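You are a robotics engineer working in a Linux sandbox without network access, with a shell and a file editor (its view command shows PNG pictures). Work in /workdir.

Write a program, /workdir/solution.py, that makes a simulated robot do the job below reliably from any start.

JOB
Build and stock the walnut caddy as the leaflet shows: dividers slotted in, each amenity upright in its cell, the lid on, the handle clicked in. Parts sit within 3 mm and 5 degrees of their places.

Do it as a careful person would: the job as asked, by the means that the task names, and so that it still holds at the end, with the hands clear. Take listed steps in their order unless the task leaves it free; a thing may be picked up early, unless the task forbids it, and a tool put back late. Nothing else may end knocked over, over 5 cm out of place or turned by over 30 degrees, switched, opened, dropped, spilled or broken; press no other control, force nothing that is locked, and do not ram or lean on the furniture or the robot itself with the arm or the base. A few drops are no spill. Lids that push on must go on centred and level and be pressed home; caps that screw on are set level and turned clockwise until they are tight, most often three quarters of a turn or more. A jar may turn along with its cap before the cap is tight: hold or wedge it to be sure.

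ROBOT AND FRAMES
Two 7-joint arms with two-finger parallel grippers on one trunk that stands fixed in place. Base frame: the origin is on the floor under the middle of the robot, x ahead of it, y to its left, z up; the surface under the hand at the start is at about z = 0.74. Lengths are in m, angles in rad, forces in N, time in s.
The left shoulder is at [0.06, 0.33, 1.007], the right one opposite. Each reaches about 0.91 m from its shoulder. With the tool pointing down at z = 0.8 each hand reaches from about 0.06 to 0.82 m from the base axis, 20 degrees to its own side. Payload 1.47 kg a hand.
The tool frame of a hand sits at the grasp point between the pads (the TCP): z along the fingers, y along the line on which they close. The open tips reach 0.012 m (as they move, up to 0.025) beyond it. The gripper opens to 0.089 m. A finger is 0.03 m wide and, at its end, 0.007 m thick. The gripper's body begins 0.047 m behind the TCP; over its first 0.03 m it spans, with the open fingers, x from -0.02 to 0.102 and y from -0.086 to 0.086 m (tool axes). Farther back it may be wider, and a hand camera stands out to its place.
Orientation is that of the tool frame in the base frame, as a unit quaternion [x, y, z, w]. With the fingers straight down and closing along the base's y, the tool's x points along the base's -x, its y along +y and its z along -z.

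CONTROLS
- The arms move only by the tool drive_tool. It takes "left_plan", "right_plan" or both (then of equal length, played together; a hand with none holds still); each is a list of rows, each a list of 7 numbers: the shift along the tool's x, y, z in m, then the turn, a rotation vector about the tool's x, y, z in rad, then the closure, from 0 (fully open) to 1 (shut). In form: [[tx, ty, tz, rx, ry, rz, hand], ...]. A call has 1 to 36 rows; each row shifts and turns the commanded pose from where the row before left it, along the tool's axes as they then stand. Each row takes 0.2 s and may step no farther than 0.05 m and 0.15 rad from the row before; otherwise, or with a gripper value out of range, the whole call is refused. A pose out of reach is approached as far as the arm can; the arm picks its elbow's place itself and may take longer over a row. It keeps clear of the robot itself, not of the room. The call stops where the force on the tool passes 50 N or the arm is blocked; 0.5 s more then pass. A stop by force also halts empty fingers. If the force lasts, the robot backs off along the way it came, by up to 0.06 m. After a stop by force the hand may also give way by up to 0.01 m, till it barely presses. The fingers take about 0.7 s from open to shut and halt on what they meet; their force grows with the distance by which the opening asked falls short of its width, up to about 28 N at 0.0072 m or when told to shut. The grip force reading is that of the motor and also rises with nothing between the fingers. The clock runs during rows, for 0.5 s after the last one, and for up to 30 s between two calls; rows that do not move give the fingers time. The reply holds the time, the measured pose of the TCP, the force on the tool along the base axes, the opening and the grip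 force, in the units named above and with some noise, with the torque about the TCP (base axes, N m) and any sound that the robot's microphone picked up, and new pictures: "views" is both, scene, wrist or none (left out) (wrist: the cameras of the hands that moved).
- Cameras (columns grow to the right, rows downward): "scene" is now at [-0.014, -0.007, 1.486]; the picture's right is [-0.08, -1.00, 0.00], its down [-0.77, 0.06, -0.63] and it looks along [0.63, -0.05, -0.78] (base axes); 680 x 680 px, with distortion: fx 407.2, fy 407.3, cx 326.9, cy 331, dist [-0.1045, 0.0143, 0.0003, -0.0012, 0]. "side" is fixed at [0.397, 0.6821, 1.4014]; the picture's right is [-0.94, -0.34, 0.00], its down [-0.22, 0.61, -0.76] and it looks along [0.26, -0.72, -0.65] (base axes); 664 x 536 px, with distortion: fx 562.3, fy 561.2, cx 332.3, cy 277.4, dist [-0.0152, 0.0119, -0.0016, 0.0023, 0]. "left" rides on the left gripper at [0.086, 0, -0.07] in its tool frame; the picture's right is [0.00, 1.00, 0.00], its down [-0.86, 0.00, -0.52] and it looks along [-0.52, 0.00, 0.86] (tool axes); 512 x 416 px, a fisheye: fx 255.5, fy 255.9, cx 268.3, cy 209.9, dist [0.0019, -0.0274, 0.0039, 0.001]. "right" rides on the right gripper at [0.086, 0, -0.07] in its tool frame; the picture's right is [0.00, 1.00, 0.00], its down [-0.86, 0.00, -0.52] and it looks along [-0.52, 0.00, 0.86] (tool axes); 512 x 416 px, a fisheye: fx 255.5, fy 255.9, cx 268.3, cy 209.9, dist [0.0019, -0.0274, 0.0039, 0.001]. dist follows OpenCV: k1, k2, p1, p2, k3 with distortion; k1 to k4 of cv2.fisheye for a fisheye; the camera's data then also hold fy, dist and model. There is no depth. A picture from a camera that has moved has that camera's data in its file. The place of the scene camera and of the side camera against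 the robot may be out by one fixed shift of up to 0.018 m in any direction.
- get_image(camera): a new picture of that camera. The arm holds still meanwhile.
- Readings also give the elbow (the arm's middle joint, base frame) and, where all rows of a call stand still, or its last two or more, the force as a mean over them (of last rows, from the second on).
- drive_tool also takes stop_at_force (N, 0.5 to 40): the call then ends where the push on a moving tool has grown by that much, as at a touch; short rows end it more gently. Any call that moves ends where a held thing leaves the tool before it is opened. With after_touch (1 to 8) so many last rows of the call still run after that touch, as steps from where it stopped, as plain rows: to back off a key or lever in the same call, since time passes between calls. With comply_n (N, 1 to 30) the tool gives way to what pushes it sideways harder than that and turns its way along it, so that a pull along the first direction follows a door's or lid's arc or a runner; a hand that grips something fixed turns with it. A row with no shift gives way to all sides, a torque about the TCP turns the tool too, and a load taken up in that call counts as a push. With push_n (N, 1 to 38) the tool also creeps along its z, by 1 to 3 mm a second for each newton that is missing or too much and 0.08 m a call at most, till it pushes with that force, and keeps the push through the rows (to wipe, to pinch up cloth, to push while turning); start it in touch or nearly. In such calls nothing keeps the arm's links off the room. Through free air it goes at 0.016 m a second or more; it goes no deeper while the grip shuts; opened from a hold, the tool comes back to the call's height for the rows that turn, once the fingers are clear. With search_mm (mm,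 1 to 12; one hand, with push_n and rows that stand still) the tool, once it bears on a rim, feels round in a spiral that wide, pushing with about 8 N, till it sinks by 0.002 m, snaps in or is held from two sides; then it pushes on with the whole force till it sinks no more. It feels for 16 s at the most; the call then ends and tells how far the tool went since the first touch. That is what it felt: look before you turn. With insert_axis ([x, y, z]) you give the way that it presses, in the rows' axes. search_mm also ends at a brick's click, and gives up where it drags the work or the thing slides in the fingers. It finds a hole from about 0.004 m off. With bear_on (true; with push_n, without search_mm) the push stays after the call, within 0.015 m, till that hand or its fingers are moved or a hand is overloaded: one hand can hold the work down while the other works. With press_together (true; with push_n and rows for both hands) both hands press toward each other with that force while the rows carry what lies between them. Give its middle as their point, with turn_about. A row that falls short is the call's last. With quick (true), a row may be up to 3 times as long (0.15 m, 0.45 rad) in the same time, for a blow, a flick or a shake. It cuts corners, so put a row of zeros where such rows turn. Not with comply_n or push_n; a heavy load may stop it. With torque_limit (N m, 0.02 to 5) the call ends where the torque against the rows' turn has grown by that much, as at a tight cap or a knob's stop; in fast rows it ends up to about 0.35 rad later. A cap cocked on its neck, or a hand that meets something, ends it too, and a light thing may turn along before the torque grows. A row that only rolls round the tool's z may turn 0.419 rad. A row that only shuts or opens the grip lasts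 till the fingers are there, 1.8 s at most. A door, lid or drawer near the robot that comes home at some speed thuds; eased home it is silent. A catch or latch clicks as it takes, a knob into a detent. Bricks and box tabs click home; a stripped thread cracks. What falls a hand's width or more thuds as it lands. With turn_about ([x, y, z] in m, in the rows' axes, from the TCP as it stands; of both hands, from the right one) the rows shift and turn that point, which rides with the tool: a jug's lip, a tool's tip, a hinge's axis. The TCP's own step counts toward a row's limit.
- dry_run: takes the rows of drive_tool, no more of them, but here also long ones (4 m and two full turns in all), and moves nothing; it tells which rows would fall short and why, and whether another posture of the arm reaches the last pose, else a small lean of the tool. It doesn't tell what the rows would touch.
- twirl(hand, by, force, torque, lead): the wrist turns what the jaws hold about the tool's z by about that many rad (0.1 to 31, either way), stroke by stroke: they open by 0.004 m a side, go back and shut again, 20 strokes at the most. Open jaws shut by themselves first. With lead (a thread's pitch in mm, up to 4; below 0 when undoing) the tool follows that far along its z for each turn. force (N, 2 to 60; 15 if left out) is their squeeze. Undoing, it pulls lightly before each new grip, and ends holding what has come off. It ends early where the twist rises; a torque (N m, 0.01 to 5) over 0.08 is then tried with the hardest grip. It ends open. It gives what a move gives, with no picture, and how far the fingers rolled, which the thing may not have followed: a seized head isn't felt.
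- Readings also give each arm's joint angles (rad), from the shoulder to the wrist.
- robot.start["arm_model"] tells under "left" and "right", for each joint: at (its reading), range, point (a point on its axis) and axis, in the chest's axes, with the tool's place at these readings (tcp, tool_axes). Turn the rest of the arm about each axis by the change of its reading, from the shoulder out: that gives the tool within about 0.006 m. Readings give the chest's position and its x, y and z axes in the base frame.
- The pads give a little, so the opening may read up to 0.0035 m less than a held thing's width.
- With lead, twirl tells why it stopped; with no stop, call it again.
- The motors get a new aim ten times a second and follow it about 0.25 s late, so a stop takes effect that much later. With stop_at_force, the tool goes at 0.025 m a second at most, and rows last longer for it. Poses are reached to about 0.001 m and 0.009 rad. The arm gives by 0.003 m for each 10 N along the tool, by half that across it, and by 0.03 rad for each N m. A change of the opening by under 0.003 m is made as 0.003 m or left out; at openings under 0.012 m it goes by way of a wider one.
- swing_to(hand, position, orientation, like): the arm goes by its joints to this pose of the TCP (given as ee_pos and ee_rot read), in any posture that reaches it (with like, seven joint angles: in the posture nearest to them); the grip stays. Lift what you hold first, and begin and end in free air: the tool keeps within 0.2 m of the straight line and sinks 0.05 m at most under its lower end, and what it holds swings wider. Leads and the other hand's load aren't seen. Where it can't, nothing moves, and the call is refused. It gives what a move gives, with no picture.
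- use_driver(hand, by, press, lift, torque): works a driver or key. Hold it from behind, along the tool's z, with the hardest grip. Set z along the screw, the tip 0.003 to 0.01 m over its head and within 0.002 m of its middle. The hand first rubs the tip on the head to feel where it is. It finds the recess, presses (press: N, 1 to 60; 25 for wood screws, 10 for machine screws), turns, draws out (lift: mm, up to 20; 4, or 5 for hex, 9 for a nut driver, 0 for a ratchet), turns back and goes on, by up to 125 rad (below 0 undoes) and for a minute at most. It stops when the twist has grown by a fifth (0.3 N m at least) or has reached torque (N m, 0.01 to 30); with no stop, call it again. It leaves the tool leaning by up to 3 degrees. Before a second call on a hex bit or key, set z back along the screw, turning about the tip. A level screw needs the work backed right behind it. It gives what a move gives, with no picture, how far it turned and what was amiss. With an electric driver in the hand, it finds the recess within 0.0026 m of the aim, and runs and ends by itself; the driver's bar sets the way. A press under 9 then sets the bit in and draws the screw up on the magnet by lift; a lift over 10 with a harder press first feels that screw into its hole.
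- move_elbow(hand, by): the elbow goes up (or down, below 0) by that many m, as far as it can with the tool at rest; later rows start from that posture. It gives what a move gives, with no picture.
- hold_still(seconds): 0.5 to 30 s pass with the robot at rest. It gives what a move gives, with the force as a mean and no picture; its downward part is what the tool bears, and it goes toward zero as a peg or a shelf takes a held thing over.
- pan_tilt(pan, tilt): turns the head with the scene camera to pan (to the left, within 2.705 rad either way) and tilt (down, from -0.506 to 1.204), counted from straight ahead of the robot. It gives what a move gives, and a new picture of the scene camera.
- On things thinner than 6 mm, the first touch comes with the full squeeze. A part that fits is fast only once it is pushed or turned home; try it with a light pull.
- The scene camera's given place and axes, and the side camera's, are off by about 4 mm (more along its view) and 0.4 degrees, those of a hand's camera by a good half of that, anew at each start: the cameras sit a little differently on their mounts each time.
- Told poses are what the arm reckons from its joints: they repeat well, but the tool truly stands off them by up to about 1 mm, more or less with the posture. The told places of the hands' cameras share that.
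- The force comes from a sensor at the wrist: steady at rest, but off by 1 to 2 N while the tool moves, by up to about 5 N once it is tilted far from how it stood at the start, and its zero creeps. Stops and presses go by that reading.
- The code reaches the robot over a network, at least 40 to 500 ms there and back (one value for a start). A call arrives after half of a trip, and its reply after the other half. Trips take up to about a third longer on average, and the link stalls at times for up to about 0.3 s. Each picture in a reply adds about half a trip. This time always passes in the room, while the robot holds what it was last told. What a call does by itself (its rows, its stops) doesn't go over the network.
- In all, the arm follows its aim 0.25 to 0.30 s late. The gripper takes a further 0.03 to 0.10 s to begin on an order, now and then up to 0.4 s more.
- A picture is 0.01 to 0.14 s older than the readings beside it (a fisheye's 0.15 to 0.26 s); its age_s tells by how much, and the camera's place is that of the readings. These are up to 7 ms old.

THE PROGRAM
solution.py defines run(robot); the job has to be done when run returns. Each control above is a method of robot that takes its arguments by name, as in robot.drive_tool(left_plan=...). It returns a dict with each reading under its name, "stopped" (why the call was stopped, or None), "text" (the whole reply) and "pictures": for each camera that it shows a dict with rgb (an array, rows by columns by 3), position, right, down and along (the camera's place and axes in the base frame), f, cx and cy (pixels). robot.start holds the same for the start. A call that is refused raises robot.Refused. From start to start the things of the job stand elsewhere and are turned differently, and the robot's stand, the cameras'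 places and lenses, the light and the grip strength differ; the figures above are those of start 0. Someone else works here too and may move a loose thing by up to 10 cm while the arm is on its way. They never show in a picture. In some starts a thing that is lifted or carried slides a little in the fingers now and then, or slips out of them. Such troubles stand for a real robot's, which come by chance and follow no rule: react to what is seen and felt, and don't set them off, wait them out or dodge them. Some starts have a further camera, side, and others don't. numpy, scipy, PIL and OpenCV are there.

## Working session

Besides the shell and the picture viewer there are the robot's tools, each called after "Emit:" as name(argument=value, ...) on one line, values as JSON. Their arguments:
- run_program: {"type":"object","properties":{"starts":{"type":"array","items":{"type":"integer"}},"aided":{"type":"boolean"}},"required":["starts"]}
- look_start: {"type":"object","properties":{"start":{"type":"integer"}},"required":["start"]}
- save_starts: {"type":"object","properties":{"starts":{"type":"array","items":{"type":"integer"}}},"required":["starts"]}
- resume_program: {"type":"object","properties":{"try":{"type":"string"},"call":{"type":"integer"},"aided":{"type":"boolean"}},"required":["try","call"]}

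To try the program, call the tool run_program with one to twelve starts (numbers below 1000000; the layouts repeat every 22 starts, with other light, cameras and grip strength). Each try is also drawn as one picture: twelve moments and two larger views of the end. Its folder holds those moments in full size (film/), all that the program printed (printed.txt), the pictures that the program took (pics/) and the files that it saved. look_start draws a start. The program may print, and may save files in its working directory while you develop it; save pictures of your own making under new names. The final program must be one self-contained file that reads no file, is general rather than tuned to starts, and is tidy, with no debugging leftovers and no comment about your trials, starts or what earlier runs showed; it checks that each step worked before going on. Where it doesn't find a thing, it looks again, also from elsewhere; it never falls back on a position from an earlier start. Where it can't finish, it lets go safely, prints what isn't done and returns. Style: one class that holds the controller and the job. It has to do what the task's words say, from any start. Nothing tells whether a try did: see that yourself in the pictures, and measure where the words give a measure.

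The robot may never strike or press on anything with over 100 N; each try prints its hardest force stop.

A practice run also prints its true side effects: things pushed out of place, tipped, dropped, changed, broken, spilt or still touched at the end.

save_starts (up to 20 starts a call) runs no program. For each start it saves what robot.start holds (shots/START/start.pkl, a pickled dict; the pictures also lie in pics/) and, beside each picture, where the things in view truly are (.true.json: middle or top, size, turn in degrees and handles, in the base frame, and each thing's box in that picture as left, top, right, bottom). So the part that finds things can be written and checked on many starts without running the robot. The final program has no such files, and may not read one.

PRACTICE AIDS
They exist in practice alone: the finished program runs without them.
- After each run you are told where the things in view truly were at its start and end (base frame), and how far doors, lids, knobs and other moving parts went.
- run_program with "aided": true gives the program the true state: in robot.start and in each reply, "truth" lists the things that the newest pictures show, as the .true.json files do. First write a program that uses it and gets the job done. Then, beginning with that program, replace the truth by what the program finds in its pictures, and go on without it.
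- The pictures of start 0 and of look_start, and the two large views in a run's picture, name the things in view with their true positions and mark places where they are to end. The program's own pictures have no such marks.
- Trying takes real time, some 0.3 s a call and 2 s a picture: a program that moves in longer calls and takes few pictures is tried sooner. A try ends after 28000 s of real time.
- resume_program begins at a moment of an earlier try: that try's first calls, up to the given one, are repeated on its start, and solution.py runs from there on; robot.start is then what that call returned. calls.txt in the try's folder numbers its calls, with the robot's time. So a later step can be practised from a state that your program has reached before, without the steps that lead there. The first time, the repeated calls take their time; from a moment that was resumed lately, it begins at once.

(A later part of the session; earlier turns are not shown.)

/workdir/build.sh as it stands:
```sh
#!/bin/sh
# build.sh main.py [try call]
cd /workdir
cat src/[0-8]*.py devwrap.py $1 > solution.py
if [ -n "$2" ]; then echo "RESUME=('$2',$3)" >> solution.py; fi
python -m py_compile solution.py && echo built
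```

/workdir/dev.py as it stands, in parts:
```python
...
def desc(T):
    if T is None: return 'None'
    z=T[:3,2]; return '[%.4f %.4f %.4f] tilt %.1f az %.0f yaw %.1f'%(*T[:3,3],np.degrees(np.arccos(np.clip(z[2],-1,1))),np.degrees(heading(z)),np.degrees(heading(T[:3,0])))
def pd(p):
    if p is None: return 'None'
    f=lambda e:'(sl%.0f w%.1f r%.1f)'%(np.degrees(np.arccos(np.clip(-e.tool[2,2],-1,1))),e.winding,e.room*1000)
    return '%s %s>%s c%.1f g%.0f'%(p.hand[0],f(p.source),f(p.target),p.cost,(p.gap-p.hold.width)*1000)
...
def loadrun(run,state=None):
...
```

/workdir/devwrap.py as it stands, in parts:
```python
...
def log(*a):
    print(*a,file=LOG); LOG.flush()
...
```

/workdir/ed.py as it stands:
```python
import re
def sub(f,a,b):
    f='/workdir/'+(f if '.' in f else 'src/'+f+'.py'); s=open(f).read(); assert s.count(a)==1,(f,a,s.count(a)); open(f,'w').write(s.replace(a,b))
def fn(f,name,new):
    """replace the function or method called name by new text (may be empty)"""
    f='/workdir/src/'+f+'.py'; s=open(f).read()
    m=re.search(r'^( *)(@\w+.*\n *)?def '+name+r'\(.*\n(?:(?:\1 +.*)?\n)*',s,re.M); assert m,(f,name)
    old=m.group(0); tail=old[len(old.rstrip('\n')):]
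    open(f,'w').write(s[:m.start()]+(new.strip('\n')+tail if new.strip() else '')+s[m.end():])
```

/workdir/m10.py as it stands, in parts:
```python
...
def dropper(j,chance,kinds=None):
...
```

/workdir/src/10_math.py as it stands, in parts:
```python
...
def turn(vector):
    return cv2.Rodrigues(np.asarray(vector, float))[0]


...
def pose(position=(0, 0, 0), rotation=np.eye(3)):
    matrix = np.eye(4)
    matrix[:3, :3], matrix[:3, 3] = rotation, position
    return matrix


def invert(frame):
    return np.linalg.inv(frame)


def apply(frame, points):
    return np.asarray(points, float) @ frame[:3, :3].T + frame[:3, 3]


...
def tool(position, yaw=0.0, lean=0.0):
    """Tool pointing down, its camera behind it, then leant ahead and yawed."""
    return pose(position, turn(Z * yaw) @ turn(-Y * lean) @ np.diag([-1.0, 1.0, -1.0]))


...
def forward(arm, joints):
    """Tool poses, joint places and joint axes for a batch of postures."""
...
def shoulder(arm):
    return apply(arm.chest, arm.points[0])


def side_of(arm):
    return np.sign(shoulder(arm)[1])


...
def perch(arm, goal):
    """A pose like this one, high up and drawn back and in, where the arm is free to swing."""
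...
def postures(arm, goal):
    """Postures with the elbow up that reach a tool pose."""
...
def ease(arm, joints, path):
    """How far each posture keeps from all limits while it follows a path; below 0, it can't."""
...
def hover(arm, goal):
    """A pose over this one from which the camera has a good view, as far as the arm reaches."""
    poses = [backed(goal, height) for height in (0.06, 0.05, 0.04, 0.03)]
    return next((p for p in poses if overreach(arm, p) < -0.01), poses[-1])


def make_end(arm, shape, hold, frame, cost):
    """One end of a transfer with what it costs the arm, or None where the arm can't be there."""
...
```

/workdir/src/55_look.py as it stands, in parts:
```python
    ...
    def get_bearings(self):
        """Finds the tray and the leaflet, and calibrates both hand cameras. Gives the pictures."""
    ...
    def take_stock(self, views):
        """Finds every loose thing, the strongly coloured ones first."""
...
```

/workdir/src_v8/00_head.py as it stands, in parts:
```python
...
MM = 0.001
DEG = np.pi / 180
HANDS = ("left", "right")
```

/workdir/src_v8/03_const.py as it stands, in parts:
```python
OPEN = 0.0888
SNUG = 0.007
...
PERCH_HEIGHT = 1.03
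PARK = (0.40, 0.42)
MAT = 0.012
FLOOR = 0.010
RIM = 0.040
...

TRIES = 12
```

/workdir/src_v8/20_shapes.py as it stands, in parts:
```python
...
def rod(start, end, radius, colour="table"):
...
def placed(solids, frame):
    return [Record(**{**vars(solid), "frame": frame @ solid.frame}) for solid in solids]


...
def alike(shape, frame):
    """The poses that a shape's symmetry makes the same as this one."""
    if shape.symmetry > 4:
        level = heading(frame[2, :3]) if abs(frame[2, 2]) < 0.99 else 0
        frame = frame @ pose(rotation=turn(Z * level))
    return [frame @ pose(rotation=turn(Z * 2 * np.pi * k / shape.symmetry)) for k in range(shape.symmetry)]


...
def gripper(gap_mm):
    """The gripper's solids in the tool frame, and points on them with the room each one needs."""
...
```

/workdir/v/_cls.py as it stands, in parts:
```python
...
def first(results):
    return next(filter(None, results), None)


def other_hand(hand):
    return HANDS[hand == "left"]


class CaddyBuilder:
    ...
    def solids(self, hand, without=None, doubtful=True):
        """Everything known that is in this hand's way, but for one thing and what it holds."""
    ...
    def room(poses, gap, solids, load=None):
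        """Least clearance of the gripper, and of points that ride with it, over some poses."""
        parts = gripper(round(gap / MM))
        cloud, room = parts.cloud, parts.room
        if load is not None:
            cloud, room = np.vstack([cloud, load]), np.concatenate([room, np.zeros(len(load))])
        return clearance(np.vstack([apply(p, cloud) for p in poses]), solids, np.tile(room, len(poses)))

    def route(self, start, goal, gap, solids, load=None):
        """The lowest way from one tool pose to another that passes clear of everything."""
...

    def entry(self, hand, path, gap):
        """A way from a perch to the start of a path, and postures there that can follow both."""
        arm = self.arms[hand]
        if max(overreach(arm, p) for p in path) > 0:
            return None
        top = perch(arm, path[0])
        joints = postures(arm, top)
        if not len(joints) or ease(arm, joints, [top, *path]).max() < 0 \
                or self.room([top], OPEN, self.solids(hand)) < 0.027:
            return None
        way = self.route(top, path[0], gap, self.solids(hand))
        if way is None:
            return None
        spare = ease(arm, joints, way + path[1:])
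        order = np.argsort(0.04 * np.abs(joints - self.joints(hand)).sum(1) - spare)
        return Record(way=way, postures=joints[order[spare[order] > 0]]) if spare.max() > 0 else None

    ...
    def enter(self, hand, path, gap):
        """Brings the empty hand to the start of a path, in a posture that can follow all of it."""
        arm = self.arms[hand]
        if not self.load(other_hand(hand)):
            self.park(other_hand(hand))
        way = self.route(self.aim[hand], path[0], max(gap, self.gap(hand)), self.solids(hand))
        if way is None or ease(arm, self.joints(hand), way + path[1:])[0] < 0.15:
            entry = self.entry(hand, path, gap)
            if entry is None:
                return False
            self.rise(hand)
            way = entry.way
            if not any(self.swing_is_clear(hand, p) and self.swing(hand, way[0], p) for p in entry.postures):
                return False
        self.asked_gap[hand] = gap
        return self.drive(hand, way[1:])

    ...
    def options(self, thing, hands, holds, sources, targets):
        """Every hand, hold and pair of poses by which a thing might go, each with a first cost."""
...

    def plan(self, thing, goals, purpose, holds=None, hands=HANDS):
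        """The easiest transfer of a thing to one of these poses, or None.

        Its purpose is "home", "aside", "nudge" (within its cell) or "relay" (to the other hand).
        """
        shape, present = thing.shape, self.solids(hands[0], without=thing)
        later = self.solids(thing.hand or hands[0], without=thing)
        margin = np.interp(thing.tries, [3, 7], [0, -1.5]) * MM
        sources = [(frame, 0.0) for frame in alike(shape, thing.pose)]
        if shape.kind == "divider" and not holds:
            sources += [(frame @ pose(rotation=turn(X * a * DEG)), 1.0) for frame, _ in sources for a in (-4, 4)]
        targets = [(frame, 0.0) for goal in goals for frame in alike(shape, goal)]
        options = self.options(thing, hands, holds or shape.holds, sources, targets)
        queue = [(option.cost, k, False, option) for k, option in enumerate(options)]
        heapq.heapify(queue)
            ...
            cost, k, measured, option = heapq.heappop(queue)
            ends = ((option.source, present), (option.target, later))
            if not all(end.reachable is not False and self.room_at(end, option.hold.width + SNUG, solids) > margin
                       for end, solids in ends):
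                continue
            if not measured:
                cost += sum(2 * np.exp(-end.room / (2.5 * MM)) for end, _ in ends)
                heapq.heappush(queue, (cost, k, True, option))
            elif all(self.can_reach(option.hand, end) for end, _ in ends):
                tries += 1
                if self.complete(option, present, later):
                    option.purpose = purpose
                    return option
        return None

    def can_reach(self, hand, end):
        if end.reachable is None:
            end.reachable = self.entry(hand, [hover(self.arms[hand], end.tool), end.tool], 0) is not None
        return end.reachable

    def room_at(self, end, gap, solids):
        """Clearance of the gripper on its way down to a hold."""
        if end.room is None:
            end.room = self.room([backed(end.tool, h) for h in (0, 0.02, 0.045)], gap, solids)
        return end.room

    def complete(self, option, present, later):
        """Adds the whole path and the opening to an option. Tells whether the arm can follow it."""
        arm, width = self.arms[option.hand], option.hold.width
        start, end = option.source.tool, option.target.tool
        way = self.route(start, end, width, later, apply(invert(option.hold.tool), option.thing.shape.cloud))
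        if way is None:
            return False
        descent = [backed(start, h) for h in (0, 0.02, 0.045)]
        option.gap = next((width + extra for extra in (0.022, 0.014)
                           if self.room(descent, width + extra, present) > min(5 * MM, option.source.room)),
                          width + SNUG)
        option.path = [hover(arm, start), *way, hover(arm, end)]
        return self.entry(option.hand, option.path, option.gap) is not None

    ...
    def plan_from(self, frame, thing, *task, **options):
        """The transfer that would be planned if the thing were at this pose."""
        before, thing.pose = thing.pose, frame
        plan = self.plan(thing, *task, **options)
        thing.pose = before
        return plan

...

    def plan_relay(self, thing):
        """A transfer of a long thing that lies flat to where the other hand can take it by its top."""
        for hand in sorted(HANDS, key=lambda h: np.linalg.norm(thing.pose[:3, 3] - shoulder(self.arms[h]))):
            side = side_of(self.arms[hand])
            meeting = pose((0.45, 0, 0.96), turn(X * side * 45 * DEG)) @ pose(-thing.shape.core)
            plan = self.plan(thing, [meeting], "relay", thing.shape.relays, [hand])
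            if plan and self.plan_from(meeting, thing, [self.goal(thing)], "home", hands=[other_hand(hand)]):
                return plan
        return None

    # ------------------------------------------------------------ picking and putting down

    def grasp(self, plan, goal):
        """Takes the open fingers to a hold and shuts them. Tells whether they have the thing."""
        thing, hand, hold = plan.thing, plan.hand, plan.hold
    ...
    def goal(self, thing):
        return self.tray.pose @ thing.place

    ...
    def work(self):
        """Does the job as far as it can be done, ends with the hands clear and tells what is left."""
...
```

```bash
cd /workdir && cat > t.py <<'EOF'
from dev import *
import dev; dev.log=lambda *a:None
j=loadrun('029_start130',182)
t=j.dividers[4]
for hand in HANDS:
    side=side_of(j.arms[hand]); meeting=pose((0.45,0,0.96),turn(X*side*45*DEG))@pose(-t.shape.core)
    for frame in alike(t.shape,meeting):
        for hold in t.shape.relays[4:8]:
            e=make_end(j.arms[hand],t.shape,hold,frame,0)
            if not e: continue
            t.hand=None; fx=j.fixtures; t.pose=meeting
            p0=j.plan(t,[j.goal(t)],'home',hands=[other_hand(hand)])
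            j.fixtures=fx+placed(gripper(30).solids,e.tool)
            p1=j.plan(t,[j.goal(t)],'home',hands=[other_hand(hand)])
            res=[]
            for q in postures(j.arms[hand],e.tool):
                if ease(j.arms[hand],q[None],[e.tool,e.tool])[0]<0: continue
                l=forward(j.arms[hand],q[None])[1][0]/MM
                j.fixtures=fx+placed(gripper(30).solids,e.tool)+[rod(l[3],l[5],90),rod(l[5],l[6],90)]
                res.append(j.plan(t,[j.goal(t)],'home',hands=[other_hand(hand)]) is not None)
            j.fixtures=fx
            print(hand,e.tool[:3,3],'w%.1f'%e.winding,pd(p0),'|',pd(p1),res)
EOF
python t.py
```

```text
left [0.4    0.0167 0.9767] w0.4 r (sl45 w3.5 r30.0)>(sl0 w3.8 r9.0) c1.8 g22 | None [False, False, False, False, False, False, False, False]
left [0.5    0.0167 0.9767] w0.3 r (sl45 w3.5 r30.0)>(sl0 w3.8 r9.0) c1.8 g22 | None [False, False, False, False, False, False]
left [0.5    0.0167 0.9767] w3.4 r (sl45 w3.5 r30.0)>(sl0 w3.8 r9.0) c1.8 g22 | None [False, False, False, False, False, False]
left [0.4    0.0167 0.9767] w3.5 r (sl45 w3.5 r30.0)>(sl0 w3.8 r9.0) c1.8 g22 | None [False, False, False, False, False, False, False, False, False]
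right [ 0.4    -0.0167  0.9767] w0.4 l (sl45 w3.5 r30.0)>(sl0 w3.6 r9.0) c1.8 g22 | None [False, False, False, False, False, False, False, False]
right [ 0.5    -0.0167  0.9767] w0.3 l (sl45 w3.5 r30.0)>(sl0 w3.6 r9.0) c1.8 g22 | None [False, False, False, False, False, False]
right [ 0.5    -0.0167  0.9767] w3.4 l (sl45 w3.5 r30.0)>(sl0 w3.6 r9.0) c1.8 g22 | None [False, False, False, False, False, False]
right [ 0.4    -0.0167  0.9767] w3.5 l (sl45 w3.5 r30.0)>(sl0 w3.6 r9.0) c1.8 g22 | None [False, False, False, False, False, False, False, False, False]
```

```bash
cd /workdir && cat > t.py <<'EOF'
from dev import *
import dev; dev.log=lambda *a:None
def trial(j,t,hand,T,q,meeting):
    r=dict(j.reading); j.reading.update({hand+'_ee_pos':T[:3,3],hand+'_ee_rot':Rotation.from_matrix(T[:3,:3]).as_quat(),hand+'_joint angles':q,hand+'_finger_gap':0.03})
    t.hand=hand; t.pose=meeting; p=j.plan(t,[j.goal(t)],'home',hands=[other_hand(hand)]); t.hand=None; j.reading=r; return p
if __name__=='__main__':
  j=loadrun('029_start130',182)
  for t in (j.dividers[4],j.handle):
    before=t.pose
    for hand in HANDS:
        side=side_of(j.arms[hand]); meeting=pose((0.45,0,0.96),turn(X*side*45*DEG))@pose(-t.shape.core)
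        for frame in alike(t.shape,meeting):
            for hold in t.shape.relays[4:8]:
                e=make_end(j.arms[hand],t.shape,hold,frame,0)
                if not e: continue
                qs=[q for q in postures(j.arms[hand],e.tool) if ease(j.arms[hand],q[None],[e.tool,e.tool])[0]>0][::2]
                res=[trial(j,t,hand,e.tool,q,meeting) for q in qs]
                print(hand,e.tool[:3,3],'w%.1f'%e.winding,[int(p is not None) for p in res],pd(first(res)),first(res) and first(res).source.tool[:3,3])
    t.pose=before
EOF
timeout 560 python t.py
```

```text
left [0.4    0.0167 0.9767] w0.4 [0, 0, 0, 0] None None
left [0.5    0.0167 0.9767] w0.3 [0, 0, 0] None None
left [0.5    0.0167 0.9767] w3.4 [0, 0, 0] None None
left [0.4    0.0167 0.9767] w3.5 [0, 0, 0, 0, 0] None None
right [ 0.4    -0.0167  0.9767] w0.4 [1, 1, 1, 1] l (sl47 w3.4 r20.4)>(sl15 w3.6 r4.1) c2.1 g22 [0.4564 0.0154 0.9754]
right [ 0.5    -0.0167  0.9767] w0.3 [0, 0, 0] None None
right [ 0.5    -0.0167  0.9767] w3.4 [0, 0, 0] None None
right [ 0.4    -0.0167  0.9767] w3.5 [1, 1, 1, 1, 1] l (sl47 w3.4 r20.4)>(sl15 w3.6 r4.1) c2.1 g22 [0.4564 0.0154 0.9754]
left [0.406  0.0127 0.9727] w0.4 [1, 1, 0, 0] r (sl57 w3.4 r9.8)>(sl12 w2.1 r30.0) c2.8 g22 [ 0.45   -0.0075  0.9649]
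left [0.494  0.0127 0.9727] w0.3 [0, 0, 0, 0] None None
left [0.494  0.0127 0.9727] w3.5 [0, 0, 0] None None
left [0.406  0.0127 0.9727] w3.5 [1, 0, 1, 1, 1] r (sl57 w3.4 r9.8)>(sl12 w2.1 r30.0) c2.8 g22 [ 0.45   -0.0075  0.9649]
right [ 0.406  -0.0127  0.9727] w0.4 [1, 1, 0, 0] l (sl57 w3.4 r9.8)>(sl12 w2.1 r30.0) c2.8 g22 [0.45   0.0075 0.9649]
right [ 0.494  -0.0127  0.9727] w0.3 [0, 0, 0, 0] None None
right [ 0.494  -0.0127  0.9727] w3.5 [0, 0, 0] None None
right [ 0.406  -0.0127  0.9727] w3.5 [1, 0, 1, 1, 1] l (sl57 w3.4 r9.8)>(sl12 w2.1 r30.0) c2.8 g22 [0.45   0.0075 0.9649]
```

```bash
cd /workdir && cat > t2.py <<'EOF'
from t import *
import collections
j=loadrun('029_start130',182)
def why(j,t,hand,T,q,meeting):
    r=dict(j.reading); j.reading.update({hand+'_ee_pos':T[:3,3],hand+'_ee_rot':Rotation.from_matrix(T[:3,:3]).as_quat(),hand+'_joint angles':q,hand+'_finger_gap':0.03})
    t.hand=hand; t.pose=meeting; o=other_hand(hand); arm=j.arms[o]
    present=j.solids(o,t); later=j.solids(hand,t)
    ops=j.options(t,[o],t.shape.holds,[(f,0) for f in alike(t.shape,meeting)],[(f,0) for f in alike(t.shape,j.goal(t))])
    C=collections.Counter()
    for op in ops:
        w='w%.0f>%.0f '%(op.source.winding,op.target.winding)
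        if j.room_at(op.source,op.hold.width+SNUG,present)<0: C[w+'room']+=1; continue
        if j.room_at(op.target,op.hold.width+SNUG,later)<0: C[w+'troom']+=1; continue
        bad=None
        for nm,e in (('s',op.source),('t',op.target)):
            path=[hover(arm,e.tool),e.tool]; top=perch(arm,path[0]); js=postures(arm,top)
            if not len(js) or ease(arm,js,[top,*path]).max()<0: bad=nm+'ease'
            elif j.room([top],OPEN,j.solids(o))<0.027: bad=nm+'top'
            elif j.route(top,path[0],0,j.solids(o)) is None: bad=nm+'route'
            elif not j.can_reach(o,e): bad=nm+'ease2'
            if bad: break
        C[w+(bad or ('OK' if j.complete(op,present,later) else 'complete'))]+=1
    t.hand=None; j.reading=r; return dict(C)
if __name__=='__main__':
  for t in (j.dividers[4],j.handle):
    before=t.pose
    for hand in HANDS:
        side=side_of(j.arms[hand]); meeting=pose((0.45,0,0.96),turn(X*side*45*DEG))@pose(-t.shape.core)
        for frame in alike(t.shape,meeting):
            for hold in t.shape.relays[4:8]:
                e=make_end(j.arms[hand],t.shape,hold,frame,0)
                if not e: continue
                qs=[q for q in postures(j.arms[hand],e.tool) if ease(j.arms[hand],q[None],[e.tool,e.tool])[0]>0]
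                print(hand,e.tool[0,3].round(2),'w%.1f'%e.winding,why(j,t,hand,e.tool,qs[len(qs)//2],meeting))
    t.pose=before
EOF
timeout 560 python t2.py
```

```text
left 0.4 w0.4 {'w0>1 stop': 2, 'w3>1 stop': 1, 'w3>4 stop': 1, 'w0>1 troom': 2, 'w4>1 room': 1, 'w4>4 room': 8, 'w0>1 room': 3, 'w3>1 troom': 8, 'w3>4 troom': 2, 'w3>1 ttop': 1, 'w3>4 ttop': 1, 'w3>1 room': 1, 'w3>4 room': 1, 'w0>1 sease': 1, 'w4>4 stop': 1, 'w4>4 troom': 1, 'w1>1 room': 6}
left 0.5 w0.3 {'w0>1 stop': 1, 'w3>1 stop': 2, 'w3>4 stop': 2, 'w0>1 room': 2, 'w4>1 troom': 1, 'w4>4 troom': 8, 'w0>1 troom': 3, 'w3>1 room': 8, 'w3>4 room': 2, 'w0>1 ttop': 1, 'w3>1 troom': 1, 'w3>4 troom': 1, 'w0>1 sease': 1, 'w4>4 ttop': 1, 'w4>4 room': 1, 'w1>1 troom': 6}
left 0.5 w3.4 {'w0>1 stop': 1, 'w3>1 stop': 2, 'w3>4 stop': 2, 'w0>1 room': 2, 'w4>1 troom': 1, 'w4>4 troom': 8, 'w0>1 troom': 3, 'w3>1 room': 8, 'w3>4 room': 2, 'w0>1 ttop': 1, 'w3>1 troom': 1, 'w3>4 troom': 1, 'w0>1 sease': 1, 'w4>4 ttop': 1, 'w4>4 room': 1, 'w1>1 troom': 6}
left 0.4 w3.5 {'w0>1 stop': 2, 'w3>1 stop': 1, 'w3>4 stop': 1, 'w0>1 troom': 2, 'w4>1 room': 1, 'w4>4 room': 8, 'w0>1 room': 3, 'w3>1 troom': 8, 'w3>4 troom': 2, 'w3>1 ttop': 1, 'w3>4 ttop': 1, 'w3>1 room': 1, 'w3>4 room': 1, 'w0>1 sease': 1, 'w4>4 stop': 1, 'w4>4 troom': 1, 'w1>1 room': 6}
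right 0.4 w0.4 {'w0>0 stop': 1, 'w3>4 stop': 1, 'w0>0 troom': 4, 'w4>4 room': 8, 'w0>1 room': 2, 'w3>4 troom': 5, 'w0>1 stop': 1, 'w3>1 complete': 1, 'w3>4 OK': 1, 'w0>1 troom': 1, 'w3>4 room': 1, 'w3>1 troom': 7, 'w0>0 sease': 1, 'w4>4 stop': 1, 'w0>0 room': 1, 'w4>4 troom': 1, 'w1>1 room': 6}
right 0.5 w0.3 {'w0>0 stop': 1, 'w3>4 stop': 2, 'w0>0 room': 4, 'w4>4 troom': 8, 'w0>1 troom': 2, 'w3>4 room': 5, 'w0>1 ttop': 1, 'w3>1 stop': 1, 'w0>1 room': 1, 'w3>4 troom': 1, 'w3>1 room': 7, 'w0>0 sease': 1, 'w4>4 ttop': 1, 'w0>0 troom': 1, 'w4>4 room': 1, 'w1>1 troom': 6}
right 0.5 w3.4 {'w0>0 stop': 1, 'w3>4 stop': 2, 'w0>0 room': 4, 'w4>4 troom': 8, 'w0>1 troom': 2, 'w3>4 room': 5, 'w0>1 ttop': 1, 'w3>1 stop': 1, 'w0>1 room': 1, 'w3>4 troom': 1, 'w3>1 room': 7, 'w0>0 sease': 1, 'w4>4 ttop': 1, 'w0>0 troom': 1, 'w4>4 room': 1, 'w1>1 troom': 6}
right 0.4 w3.5 {'w0>0 stop': 1, 'w3>4 stop': 1, 'w0>0 troom': 4, 'w4>4 room': 8, 'w0>1 room': 2, 'w3>4 troom': 5, 'w0>1 stop': 1, 'w3>1 complete': 1, 'w3>4 OK': 1, 'w0>1 troom': 1, 'w3>4 room': 1, 'w3>1 troom': 7, 'w0>0 sease': 1, 'w4>4 stop': 1, 'w0>0 room': 1, 'w4>4 troom': 1, 'w1>1 room': 6}
left 0.41 w0.4 {'w0>2 stop': 1, 'w4>5 stop': 2, 'w4>2 stop': 2, 'w4>5 room': 3, 'w4>2 room': 9, 'w0>2 room': 3, 'w3>5 ttop': 1, 'w3>2 ttop': 1, 'w3>5 stop': 1, 'w3>2 stop': 1, 'w0>2 sease': 2}
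left 0.49 w0.3 {'w0>2 stop': 2, 'w4>5 stop': 2, 'w4>2 stop': 3, 'w4>5 room': 3, 'w4>2 room': 8, 'w0>2 room': 4, 'w3>5 ttop': 1, 'w3>2 ttop': 1, 'w3>5 room': 1, 'w3>2 room': 1}
left 0.49 w3.5 {'w0>2 stop': 2, 'w4>5 stop': 2, 'w4>2 stop': 3, 'w4>5 room': 3, 'w4>2 room': 8, 'w0>2 room': 4, 'w3>5 ttop': 1, 'w3>2 ttop': 1, 'w3>5 room': 1, 'w3>2 room': 1}
left 0.41 w3.5 {'w0>2 stop': 1, 'w4>5 stop': 2, 'w4>2 stop': 2, 'w4>5 room': 3, 'w4>2 room': 9, 'w0>2 room': 3, 'w3>5 ttop': 1, 'w3>2 OK': 1, 'w3>5 stop': 1, 'w3>2 stop': 1, 'w0>2 sease': 2}
right 0.41 w0.4 {'w0>2 stop': 1, 'w4>2 stop': 2, 'w4>5 stop': 2, 'w0>2 room': 3, 'w3>2 ttop': 1, 'w3>5 ttop': 1, 'w4>2 room': 9, 'w4>5 room': 4, 'w3>2 stop': 1, 'w3>5 stop': 1, 'w1>2 room': 1, 'w0>2 sease': 2}
right 0.49 w0.3 {'w0>2 stop': 2, 'w4>2 stop': 3, 'w4>5 stop': 3, 'w0>2 room': 4, 'w3>2 ttop': 1, 'w3>5 ttop': 1, 'w4>2 room': 8, 'w4>5 room': 3, 'w3>2 room': 1, 'w3>5 room': 1, 'w1>2 stop': 1}
right 0.49 w3.5 {'w0>2 stop': 2, 'w4>2 stop': 3, 'w4>5 stop': 3, 'w0>2 room': 4, 'w3>2 ttop': 1, 'w3>5 ttop': 1, 'w4>2 room': 8, 'w4>5 room': 3, 'w3>2 room': 1, 'w3>5 room': 1, 'w1>2 stop': 1}
right 0.41 w3.5 {'w0>2 stop': 1, 'w4>2 stop': 2, 'w4>5 stop': 2, 'w0>2 room': 3, 'w3>2 OK': 1, 'w3>5 ttop': 1, 'w4>2 room': 9, 'w4>5 room': 4, 'w3>2 stop': 1, 'w3>5 stop': 1, 'w1>2 room': 1, 'w0>2 sease': 2}
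```

```bash
cd /workdir && cat > t4.py <<'EOF'
import os; os.environ['OMP_NUM_THREADS']=os.environ['OPENBLAS_NUM_THREADS']='1'
from t2 import *
t=[j.dividers[4],j.handle][int(sys.argv[1])]
for x,z,y in [(0.45,0.90,0),(0.40,0.92,0),(0.40,0.88,0),(0.36,0.90,0),(0.36,0.87,0),(0.40,0.90,-0.06),(0.40,0.90,0.06),(0.32,0.9,0)]:
    row=''; tot=collections.Counter()
    for hand in HANDS:
        side=side_of(j.arms[hand]); meeting=pose((x,y*side,z),turn(X*side*45*DEG))@pose(-t.shape.core)
        for frame in alike(t.shape,meeting):
            for hold in t.shape.relays[4:8]:
                e=make_end(j.arms[hand],t.shape,hold,frame,0)
                if not e: continue
                qs=[q for q in postures(j.arms[hand],e.tool) if ease(j.arms[hand],q[None],[e.tool,e.tool])[0]>0]
                if not qs: row+=' %s-'%hand[0]; continue
                C=why(j,t,hand,e.tool,qs[len(qs)//2],meeting)
                for k,v in C.items(): tot[k.split()[1]]+=v
                row+=' %s%s%.0f:%d'%(hand[0],'NF'[int(e.tool[0,3]>x)],e.winding,sum(v for k,v in C.items() if 'OK' in k))
    print(t.name,x,z,y,row,{k:v for k,v in tot.items() if 'room' not in k},flush=True)
EOF
(timeout 560 python t4.py 0 > v/c0.txt 2>&1 &) ; timeout 560 python t4.py 1 > v/c1.txt 2>&1; sleep 15; cat v/c0.txt v/c1.txt
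```

```text
short divider 0.45 0.9 0  lN0:0 lF0:0 lF3:0 lN4:0 rN0:4 rF0:1 rF3:4 rN4:4 {'ttop': 33, 'sease2': 8, 'complete': 6, 'OK': 13}
short divider 0.4 0.92 0  lN0:1 lF0:0 lF3:0 lN4:0 rN0:4 rF0:4 rF3:4 rN4:4 {'ttop': 30, 'OK': 17, 'complete': 9}
short divider 0.4 0.88 0  lN0:4 lF0:0 lF3:0 lN4:4 rN0:4 rF0:4 rF3:4 rN4:4 {'complete': 12, 'OK': 24, 'ttop': 20}
short divider 0.36 0.9 0  lN1:3 lF0:0 lF4:0 lN4:3 rN1:3 rF0:3 rF4:3 rN4:3 {'complete': 20, 'OK': 18, 'ttop': 14}
short divider 0.36 0.87 0  lN1:3 lF0:0 lF4:0 lN4:3 rN1:3 rF0:3 rF4:3 rN4:3 {'complete': 20, 'OK': 18, 'ttop': 14}
short divider 0.4 0.9 -0.06  lN1:2 lF0:0 lF4:0 lN4:2 rN1:4 rF0:0 rF4:0 rN4:4 {'ttop': 36, 'OK': 12, 'complete': 4}
short divider 0.4 0.9 0.06  lF3:0 lN3:4 rF3:4 rN3:4 {'ttop': 7, 'complete': 7, 'OK': 12}
short divider 0.32 0.9 0  lN1:3 lF0:2 lF4:2 lN4:3 rN1:2 rF0:2 rF4:2 rN4:2 {'complete': 28, 'OK': 18, 'ttop': 6}
handle 0.45 0.9 0  lN0:5 lF0:1 lF3:1 lN4:5 rN0:6 rF0:1 rF3:2 rN4:6 {'ttop': 47, 'OK': 27, 'sease2': 4, 'sease': 4, 'complete': 2}
handle 0.4 0.92 0  lN0:7 lF0:0 lF3:0 lN4:8 rN0:7 rF0:0 rF3:0 rN4:8 {'complete': 11, 'OK': 30, 'ttop': 39, 'sease': 4, 'stop': 8}
handle 0.4 0.88 0  lN0:8 lF0:4 lF3:3 lN4:8 rN0:8 rF0:7 rF3:7 rN4:8 {'complete': 12, 'OK': 53, 'sease': 4, 'ttop': 23}
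handle 0.36 0.9 0  lN1:8 lF0:4 lF4:4 lN4:8 rN1:8 rF0:5 rF4:5 rN4:8 {'complete': 18, 'OK': 50, 'sease2': 4, 'ttop': 12, 'stop': 8}
handle 0.36 0.87 0  lN1:8 lF0:6 lF4:6 lN4:8 rN1:8 rF0:8 rF4:8 rN4:8 {'complete': 22, 'OK': 60, 'sease2': 4, 'ttop': 6}
handle 0.4 0.9 -0.06  lN1:3 lF0:0 lF4:0 lN4:3 rN1:5 rF0:0 rF4:0 rN4:5 {'ttop': 52, 'OK': 16, 'sease': 4}
handle 0.4 0.9 0.06  lF3:6 lN3:8 rF3:6 rN3:8 {'complete': 9, 'OK': 28, 'ttop': 3, 'stop': 4, 'sease': 2}
handle 0.32 0.9 0  lN1:6 lF0:2 lF4:2 lN4:6 rN1:6 rF0:2 rF4:2 rN4:6 {'complete': 48, 'OK': 32, 'sease2': 4, 'sease': 6, 'stop': 2}
```

```bash
cd /workdir && python - <<'EOF'
from ed import sub, fn
sub('03_const','TRIES = 12','TRIES = 18')
sub('50_class','''    def entry(self, hand, path, gap):''','''    def entry(self, hand, path, gap, solids):''')
sub('50_class','''        if not len(joints) or ease(arm, joints, [top, *path]).max() < 0 \\
                or self.room([top], OPEN, self.solids(hand)) < 0.027:
            return None
        way = self.route(top, path[0], gap, self.solids(hand))''','''        if not len(joints) or ease(arm, joints, [top, *path]).max() < 0 or self.room([top], OPEN, solids) < 0.027:
            return None
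        way = self.route(top, path[0], gap, solids)''')
sub('50_class','''            entry = self.entry(hand, path, gap)''','''            entry = self.entry(hand, path, gap, self.solids(hand))''')
sub('60_plan','''holds=None, hands=HANDS):
        """The easiest transfer of a thing to one of these poses, or None.

        Its purpose is "home", "aside", "nudge" (within its cell) or "relay" (to the other hand).
        """
        shape, present = thing.shape, self.solids(hands[0], without=thing)
''','''holds=None, hands=HANDS, beside=()):
        """The easiest transfer of a thing to one of these poses, or None.

        Its purpose is "home", "aside", "nudge" (within its cell) or "relay" (to the other hand).
        beside: further solids that will be in the way until the thing is taken.
        """
        shape, present = thing.shape, [*self.solids(hands[0], without=thing), *beside]
''')
sub('60_plan','''            elif all(self.can_reach(option.hand, end) for end, _ in ends):''','''            elif all(self.can_reach(option.hand, end, solids) for end, solids in ends):''')
sub('60_plan','''    def can_reach(self, hand, end):
        if end.reachable is None:
            end.reachable = self.entry(hand, [hover(self.arms[hand], end.tool), end.tool], 0) is not None''','''    def can_reach(self, hand, end, solids):
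        if end.reachable is None:
            end.reachable = self.entry(hand, [hover(self.arms[hand], end.tool), end.tool], 0, solids) is not None''')
sub('60_plan','''        arm, width = self.arms[option.hand], option.hold.width
''','''        thing, arm, width = option.thing, self.arms[option.hand], option.hold.width
''')
sub('60_plan','''option.thing.shape.cloud))''','''thing.shape.cloud))''')
sub('60_plan','''        return self.entry(option.hand, option.path, option.gap) is not None''','''        solids = present + placed(thing.shape.solids, thing.pose)
        return self.entry(option.hand, option.path, option.gap, solids) is not None''')
fn('60_plan','plan_relay','''
    def plan_relay(self, thing):
        """A transfer of a long thing that lies flat to where the other hand can take it by its top."""
        hands = sorted(HANDS, key=lambda h: np.linalg.norm(thing.pose[:3, 3] - shoulder(self.arms[h])))
        for (x, z), hand in product(np.roll(MEETINGS, thing.tries // 4, 0), hands):
            meeting = pose((x, 0, z), turn(X * side_of(self.arms[hand]) * 45 * DEG)) @ pose(-thing.shape.core)
            plan = self.plan(thing, [meeting], "relay", thing.shape.relays, [hand])
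            if plan:
                giver = plan.path[3]
                if self.plan_from(giver @ invert(plan.hold.tool), thing, [self.goal(thing)], "home",
                                  hands=[other_hand(hand)], beside=placed(gripper(34).solids, giver)):
                    return plan
        return None
''')
sub('03_const','''PARK = (0.40, 0.42)
''','''PARK = (0.40, 0.42)
MEETINGS = ((0.38, 0.88), (0.33, 0.89), (0.43, 0.90))
''')
EOF
cat > t4.py <<'EOF'
import os; os.environ['OMP_NUM_THREADS']=os.environ['OPENBLAS_NUM_THREADS']='1'
from t import *
import re
for run in sys.argv[1:]:
  marks=[int(m) for m in re.findall(r'== mark .* call (\d+)',open(f'runs/{run}/log.txt').read())]
  for k,st in ((0,0),(1,1),(2,2),(4,4),(18,18)):
    j=loadrun(run,marks[st]); t=j.steps[k]; t.sure=True; out='%s %.2f %.2f %s'%(run[-3:],*j.tray.pose[:2,3],k)
    for x,z in MEETINGS:
        row=''
        for hand in HANDS:
            side=side_of(j.arms[hand]); meeting=pose((x,0,z),turn(X*side*45*DEG))@pose(-t.shape.core)
            for frame in alike(t.shape,meeting):
                for hold in t.shape.relays[4:8]:
                    e=make_end(j.arms[hand],t.shape,hold,frame,0)
                    if not e: continue
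                    T=j.route(e.tool,e.tool,0.03,j.solids(hand,t),apply(invert(hold.tool),t.shape.cloud))[2]
                    qs=[q for q in postures(j.arms[hand],T) if ease(j.arms[hand],q[None],[T,T])[0]>0]
                    if not qs: row+='-'; continue
                    f=T@invert(hold.tool)
                    real=trial(j,t,hand,T,qs[len(qs)//2],f) is not None
                    ahead=j.plan_from(f,t,[j.goal(t)],'home',hands=[other_hand(hand)],beside=placed(gripper(34).solids,T)) is not None
                    row+=['.','r','A','#'][real+2*ahead]
            row+=' '
        out+=' | '+row+'%.2f'%T[2,3]
    print(out,flush=True)
EOF
grep -H "^tray" runs/02[5-9]*/log.txt | cut -c1-62 | tr '\n' ';'
```

```text
runs/025_start110/log.txt:tray [0.5585 0.0546 0.7509] tilt 0.0;runs/025_start111/log.txt:tray [0.5580 -0.0444 0.7510] tilt 0.;runs/025_start112/log.txt:tray [0.5581 0.1062 0.7532] tilt 0.0;runs/025_start114/log.txt:tray [0.5581 0.1556 0.7518] tilt 0.0;runs/025_start119/log.txt:tray [0.5587 0.0539 0.7509] tilt 0.0;runs/025_start121/log.txt:tray [0.5584 -0.0444 0.7513] tilt 0.;runs/025_start123/log.txt:tray [0.5578 0.0548 0.7517] tilt 0.0;runs/025_start124/log.txt:tray [0.6077 0.1558 0.7518] tilt 0.0;runs/025_start126/log.txt:tray [0.5574 0.0546 0.7513] tilt 0.0;runs/025_start127/log.txt:tray [0.5580 0.0550 0.7520] tilt 0.0;runs/025_start129/log.txt:tray [0.5580 0.1062 0.7520] tilt 0.0;runs/029_start130/log.txt:tray [0.5577 0.0054 0.7522] tilt 0.0;runs/029_start138/log.txt:tray [0.5579 -0.0447 0.7519] tilt 0.;runs/029_start141/log.txt:tray [0.5575 0.0555 0.7429] tilt 0.0;
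```

```bash
cd /workdir && (timeout 560 python t4.py 025_start124 029_start130 > v/c0.txt 2>&1 &) ; timeout 560 python t4.py 029_start138 025_start114 > v/c1.txt 2>&1; sleep 15; cat v/c0.txt v/c1.txt
```

```text
124 0.61 0.16 0 | #### #### 0.90 | #### #### 0.91 | #### #### 0.92
124 0.61 0.15 1 | #### #### 0.90 | #### #### 0.91 | #### #### 0.92
124 0.61 0.15 2 | #### #### 0.90 | #### #### 0.91 | #### #### 0.92
124 0.61 0.16 4 | #..# #### 0.90 | #..# #### 0.91 | .##. #### 0.92
124 0.61 0.16 18 | .##. #### 0.89 | #### #### 0.90 | .A#. #### 0.91
130 0.56 0.01 0 | #### #### 0.90 | #### #### 0.91 | #### #### 0.92
130 0.56 0.01 1 | #### #### 0.90 | #### #### 0.91 | #### #### 0.92
130 0.56 0.01 2 | #### #### 0.90 | #### #### 0.91 | #### #### 0.92
130 0.56 0.00 4 | #### #### 0.90 | #### #### 0.91 | #### #### 0.92
130 0.56 0.01 18 | #### #### 0.94 | #### #### 0.90 | #### #### 0.96
138 0.56 -0.04 0 | #### #### 0.90 | #### #### 0.91 | #### #### 0.92
138 0.56 -0.04 1 | #### #### 0.90 | #### #### 0.91 | #### #### 0.92
138 0.56 -0.04 2 | #### #### 0.90 | #### #### 0.91 | #### #### 0.92
138 0.56 -0.05 4 | #### #### 0.90 | #### #### 0.91 | #### #### 0.92
138 0.56 -0.04 18 | #### #### 0.94 | #### #### 0.90 | #### #### 0.96
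114 0.56 0.16 0 | #### #### 0.90 | #### #### 0.91 | #### #### 0.92
114 0.56 0.16 1 | #### #### 0.90 | #### #### 0.91 | #### #### 0.92
114 0.56 0.16 2 | #### #### 0.90 | #### #### 0.91 | #### #### 0.92
114 0.56 0.16 4 | #### #### 0.90 | #### #### 0.91 | #### #### 0.92
114 0.56 0.15 18 | #### #### 0.89 | #### #### 0.90 | #### #### 0.91
```

```bash
cd /workdir && cat m10.py; grep -n "entry(" src/*.py t3.py m*.py | cut -c1-140
```

```text
import random
def dropper(j,chance,kinds=None):
    rng=random.Random(int(abs(j.tray.pose[0,3])*1e9)); orig=j.carry; dropped=[]
    def carry(thing,goal):
        if any(t is thing for t in dropped) or (kinds and thing.shape.kind not in kinds): return orig(thing,goal)
        dropped.append(thing)
        if rng.random()>(0.7 if thing.shape.kind in ("lid","handle") else chance): return orig(thing,goal)
        hand,end=thing.hand,goal@invert(thing.grip)
        way=j.route(j.aim[hand],end,j.gap(hand),j.solids(hand),apply(thing.grip,thing.shape.cloud))
        if way is None: return False
        if rng.random()<0.35: poses=[way[0],*along(way[:2],0.012,0.13)]
        else:
            if not j.drive(hand,way[1:2],step=0.012): return False
            poses=[way[1],*along(way[1:3],0.025,0.1)]
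        k=rng.randrange(min(2,len(poses)-2),len(poses)-1); poses=poses[:k+3]
        moves=[invert(a)@b for a,b in zip(poses,poses[1:])]
        shut=float(np.clip(1-j.asked_gap[hand]/OPEN,0,1)); wide=1-(thing.width+0.008)/OPEN
        rows=[[*map(float,m[:3,3]),*map(float,Rotation.from_matrix(m[:3,:3]).as_rotvec()),shut if i<k else wide] for i,m in enumerate(moves)]+[[0]*6+[wide]]*2
        j.reading.update(j.robot.drive_tool(**{hand+'_plan':rows[-36:]})); j.asked_gap[hand]=thing.width+0.008
        j.aim[hand]=j.tool_pose(hand); thing.pose=j.aim[hand]@thing.grip
        log(' DROP',thing.name,desc(thing.pose)); j.lose(thing); j.mark('drop')
        return False
    j.carry=carry
def truth_of(j,t):
    return [(x['centre'],x['tilt'],x['yaw']) for x in j.reading.get('truth') or [] if x['name'].startswith(t.name)]

def main(j):
    if not RESUME:
        j.take_stock(j.get_bearings()); j.mark('stock')
    dropper(j,0.3,('bottle','carton','pot','jar','lid','handle'))
    skipped=[]; insp=j.inspect
    def inspect():
        insp()
        for t in skipped: t.done=True
    j.inspect=inspect
    for _ in range(4):
        try: j.build(); break
        except RuntimeError as e:
            say('FAILED',e); t=next(t for t in j.steps if not t.done); skipped.append(t); t.done=True; j.mark('skip')
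    for h in HANDS: j.park(h)
    print('done',[t.tries for t in j.steps])
src/50_class.py:166:    def entry(self, hand, path, gap, solids):
src/50_class.py:205:            entry = self.entry(hand, path, gap, self.solids(hand))
src/60_plan.py:54:            end.reachable = self.entry(hand, [hover(self.arms[hand], end.tool), end.tool], 0, solids) is not None
src/60_plan.py:76:        return self.entry(option.hand, option.path, option.gap, solids) is not None
```

```bash
cd /workdir && sed -n '1,/^def truth_of/p' m10.py | sed '$d' > m13.py && cat >> m13.py <<'EOF'

def main(j):
    j.take_stock(j.get_bearings()); log('tray',desc(j.tray.pose),j.mount); j.mark('stock')
    j.take_stock=j.get_bearings=j.inspect=lambda *a:None
    dropper(j,0.7,('divider','handle'))
    for t in j.amenities+[j.lid]: t.skip=True
    nxt=j.is_home
    j.is_home=lambda t,*a: hasattr(t,'skip') or nxt(t,*a)
    lp=j.mark; keep=j.jar.pose
    def mark(tag):
        if tag=='lid': j.jar.pose=keep
        lp(tag)
    j.mark=mark
    j.work()
    print('tries',[t.tries for t in j.steps])
EOF
./build.sh m13.py
```

```text
built
```

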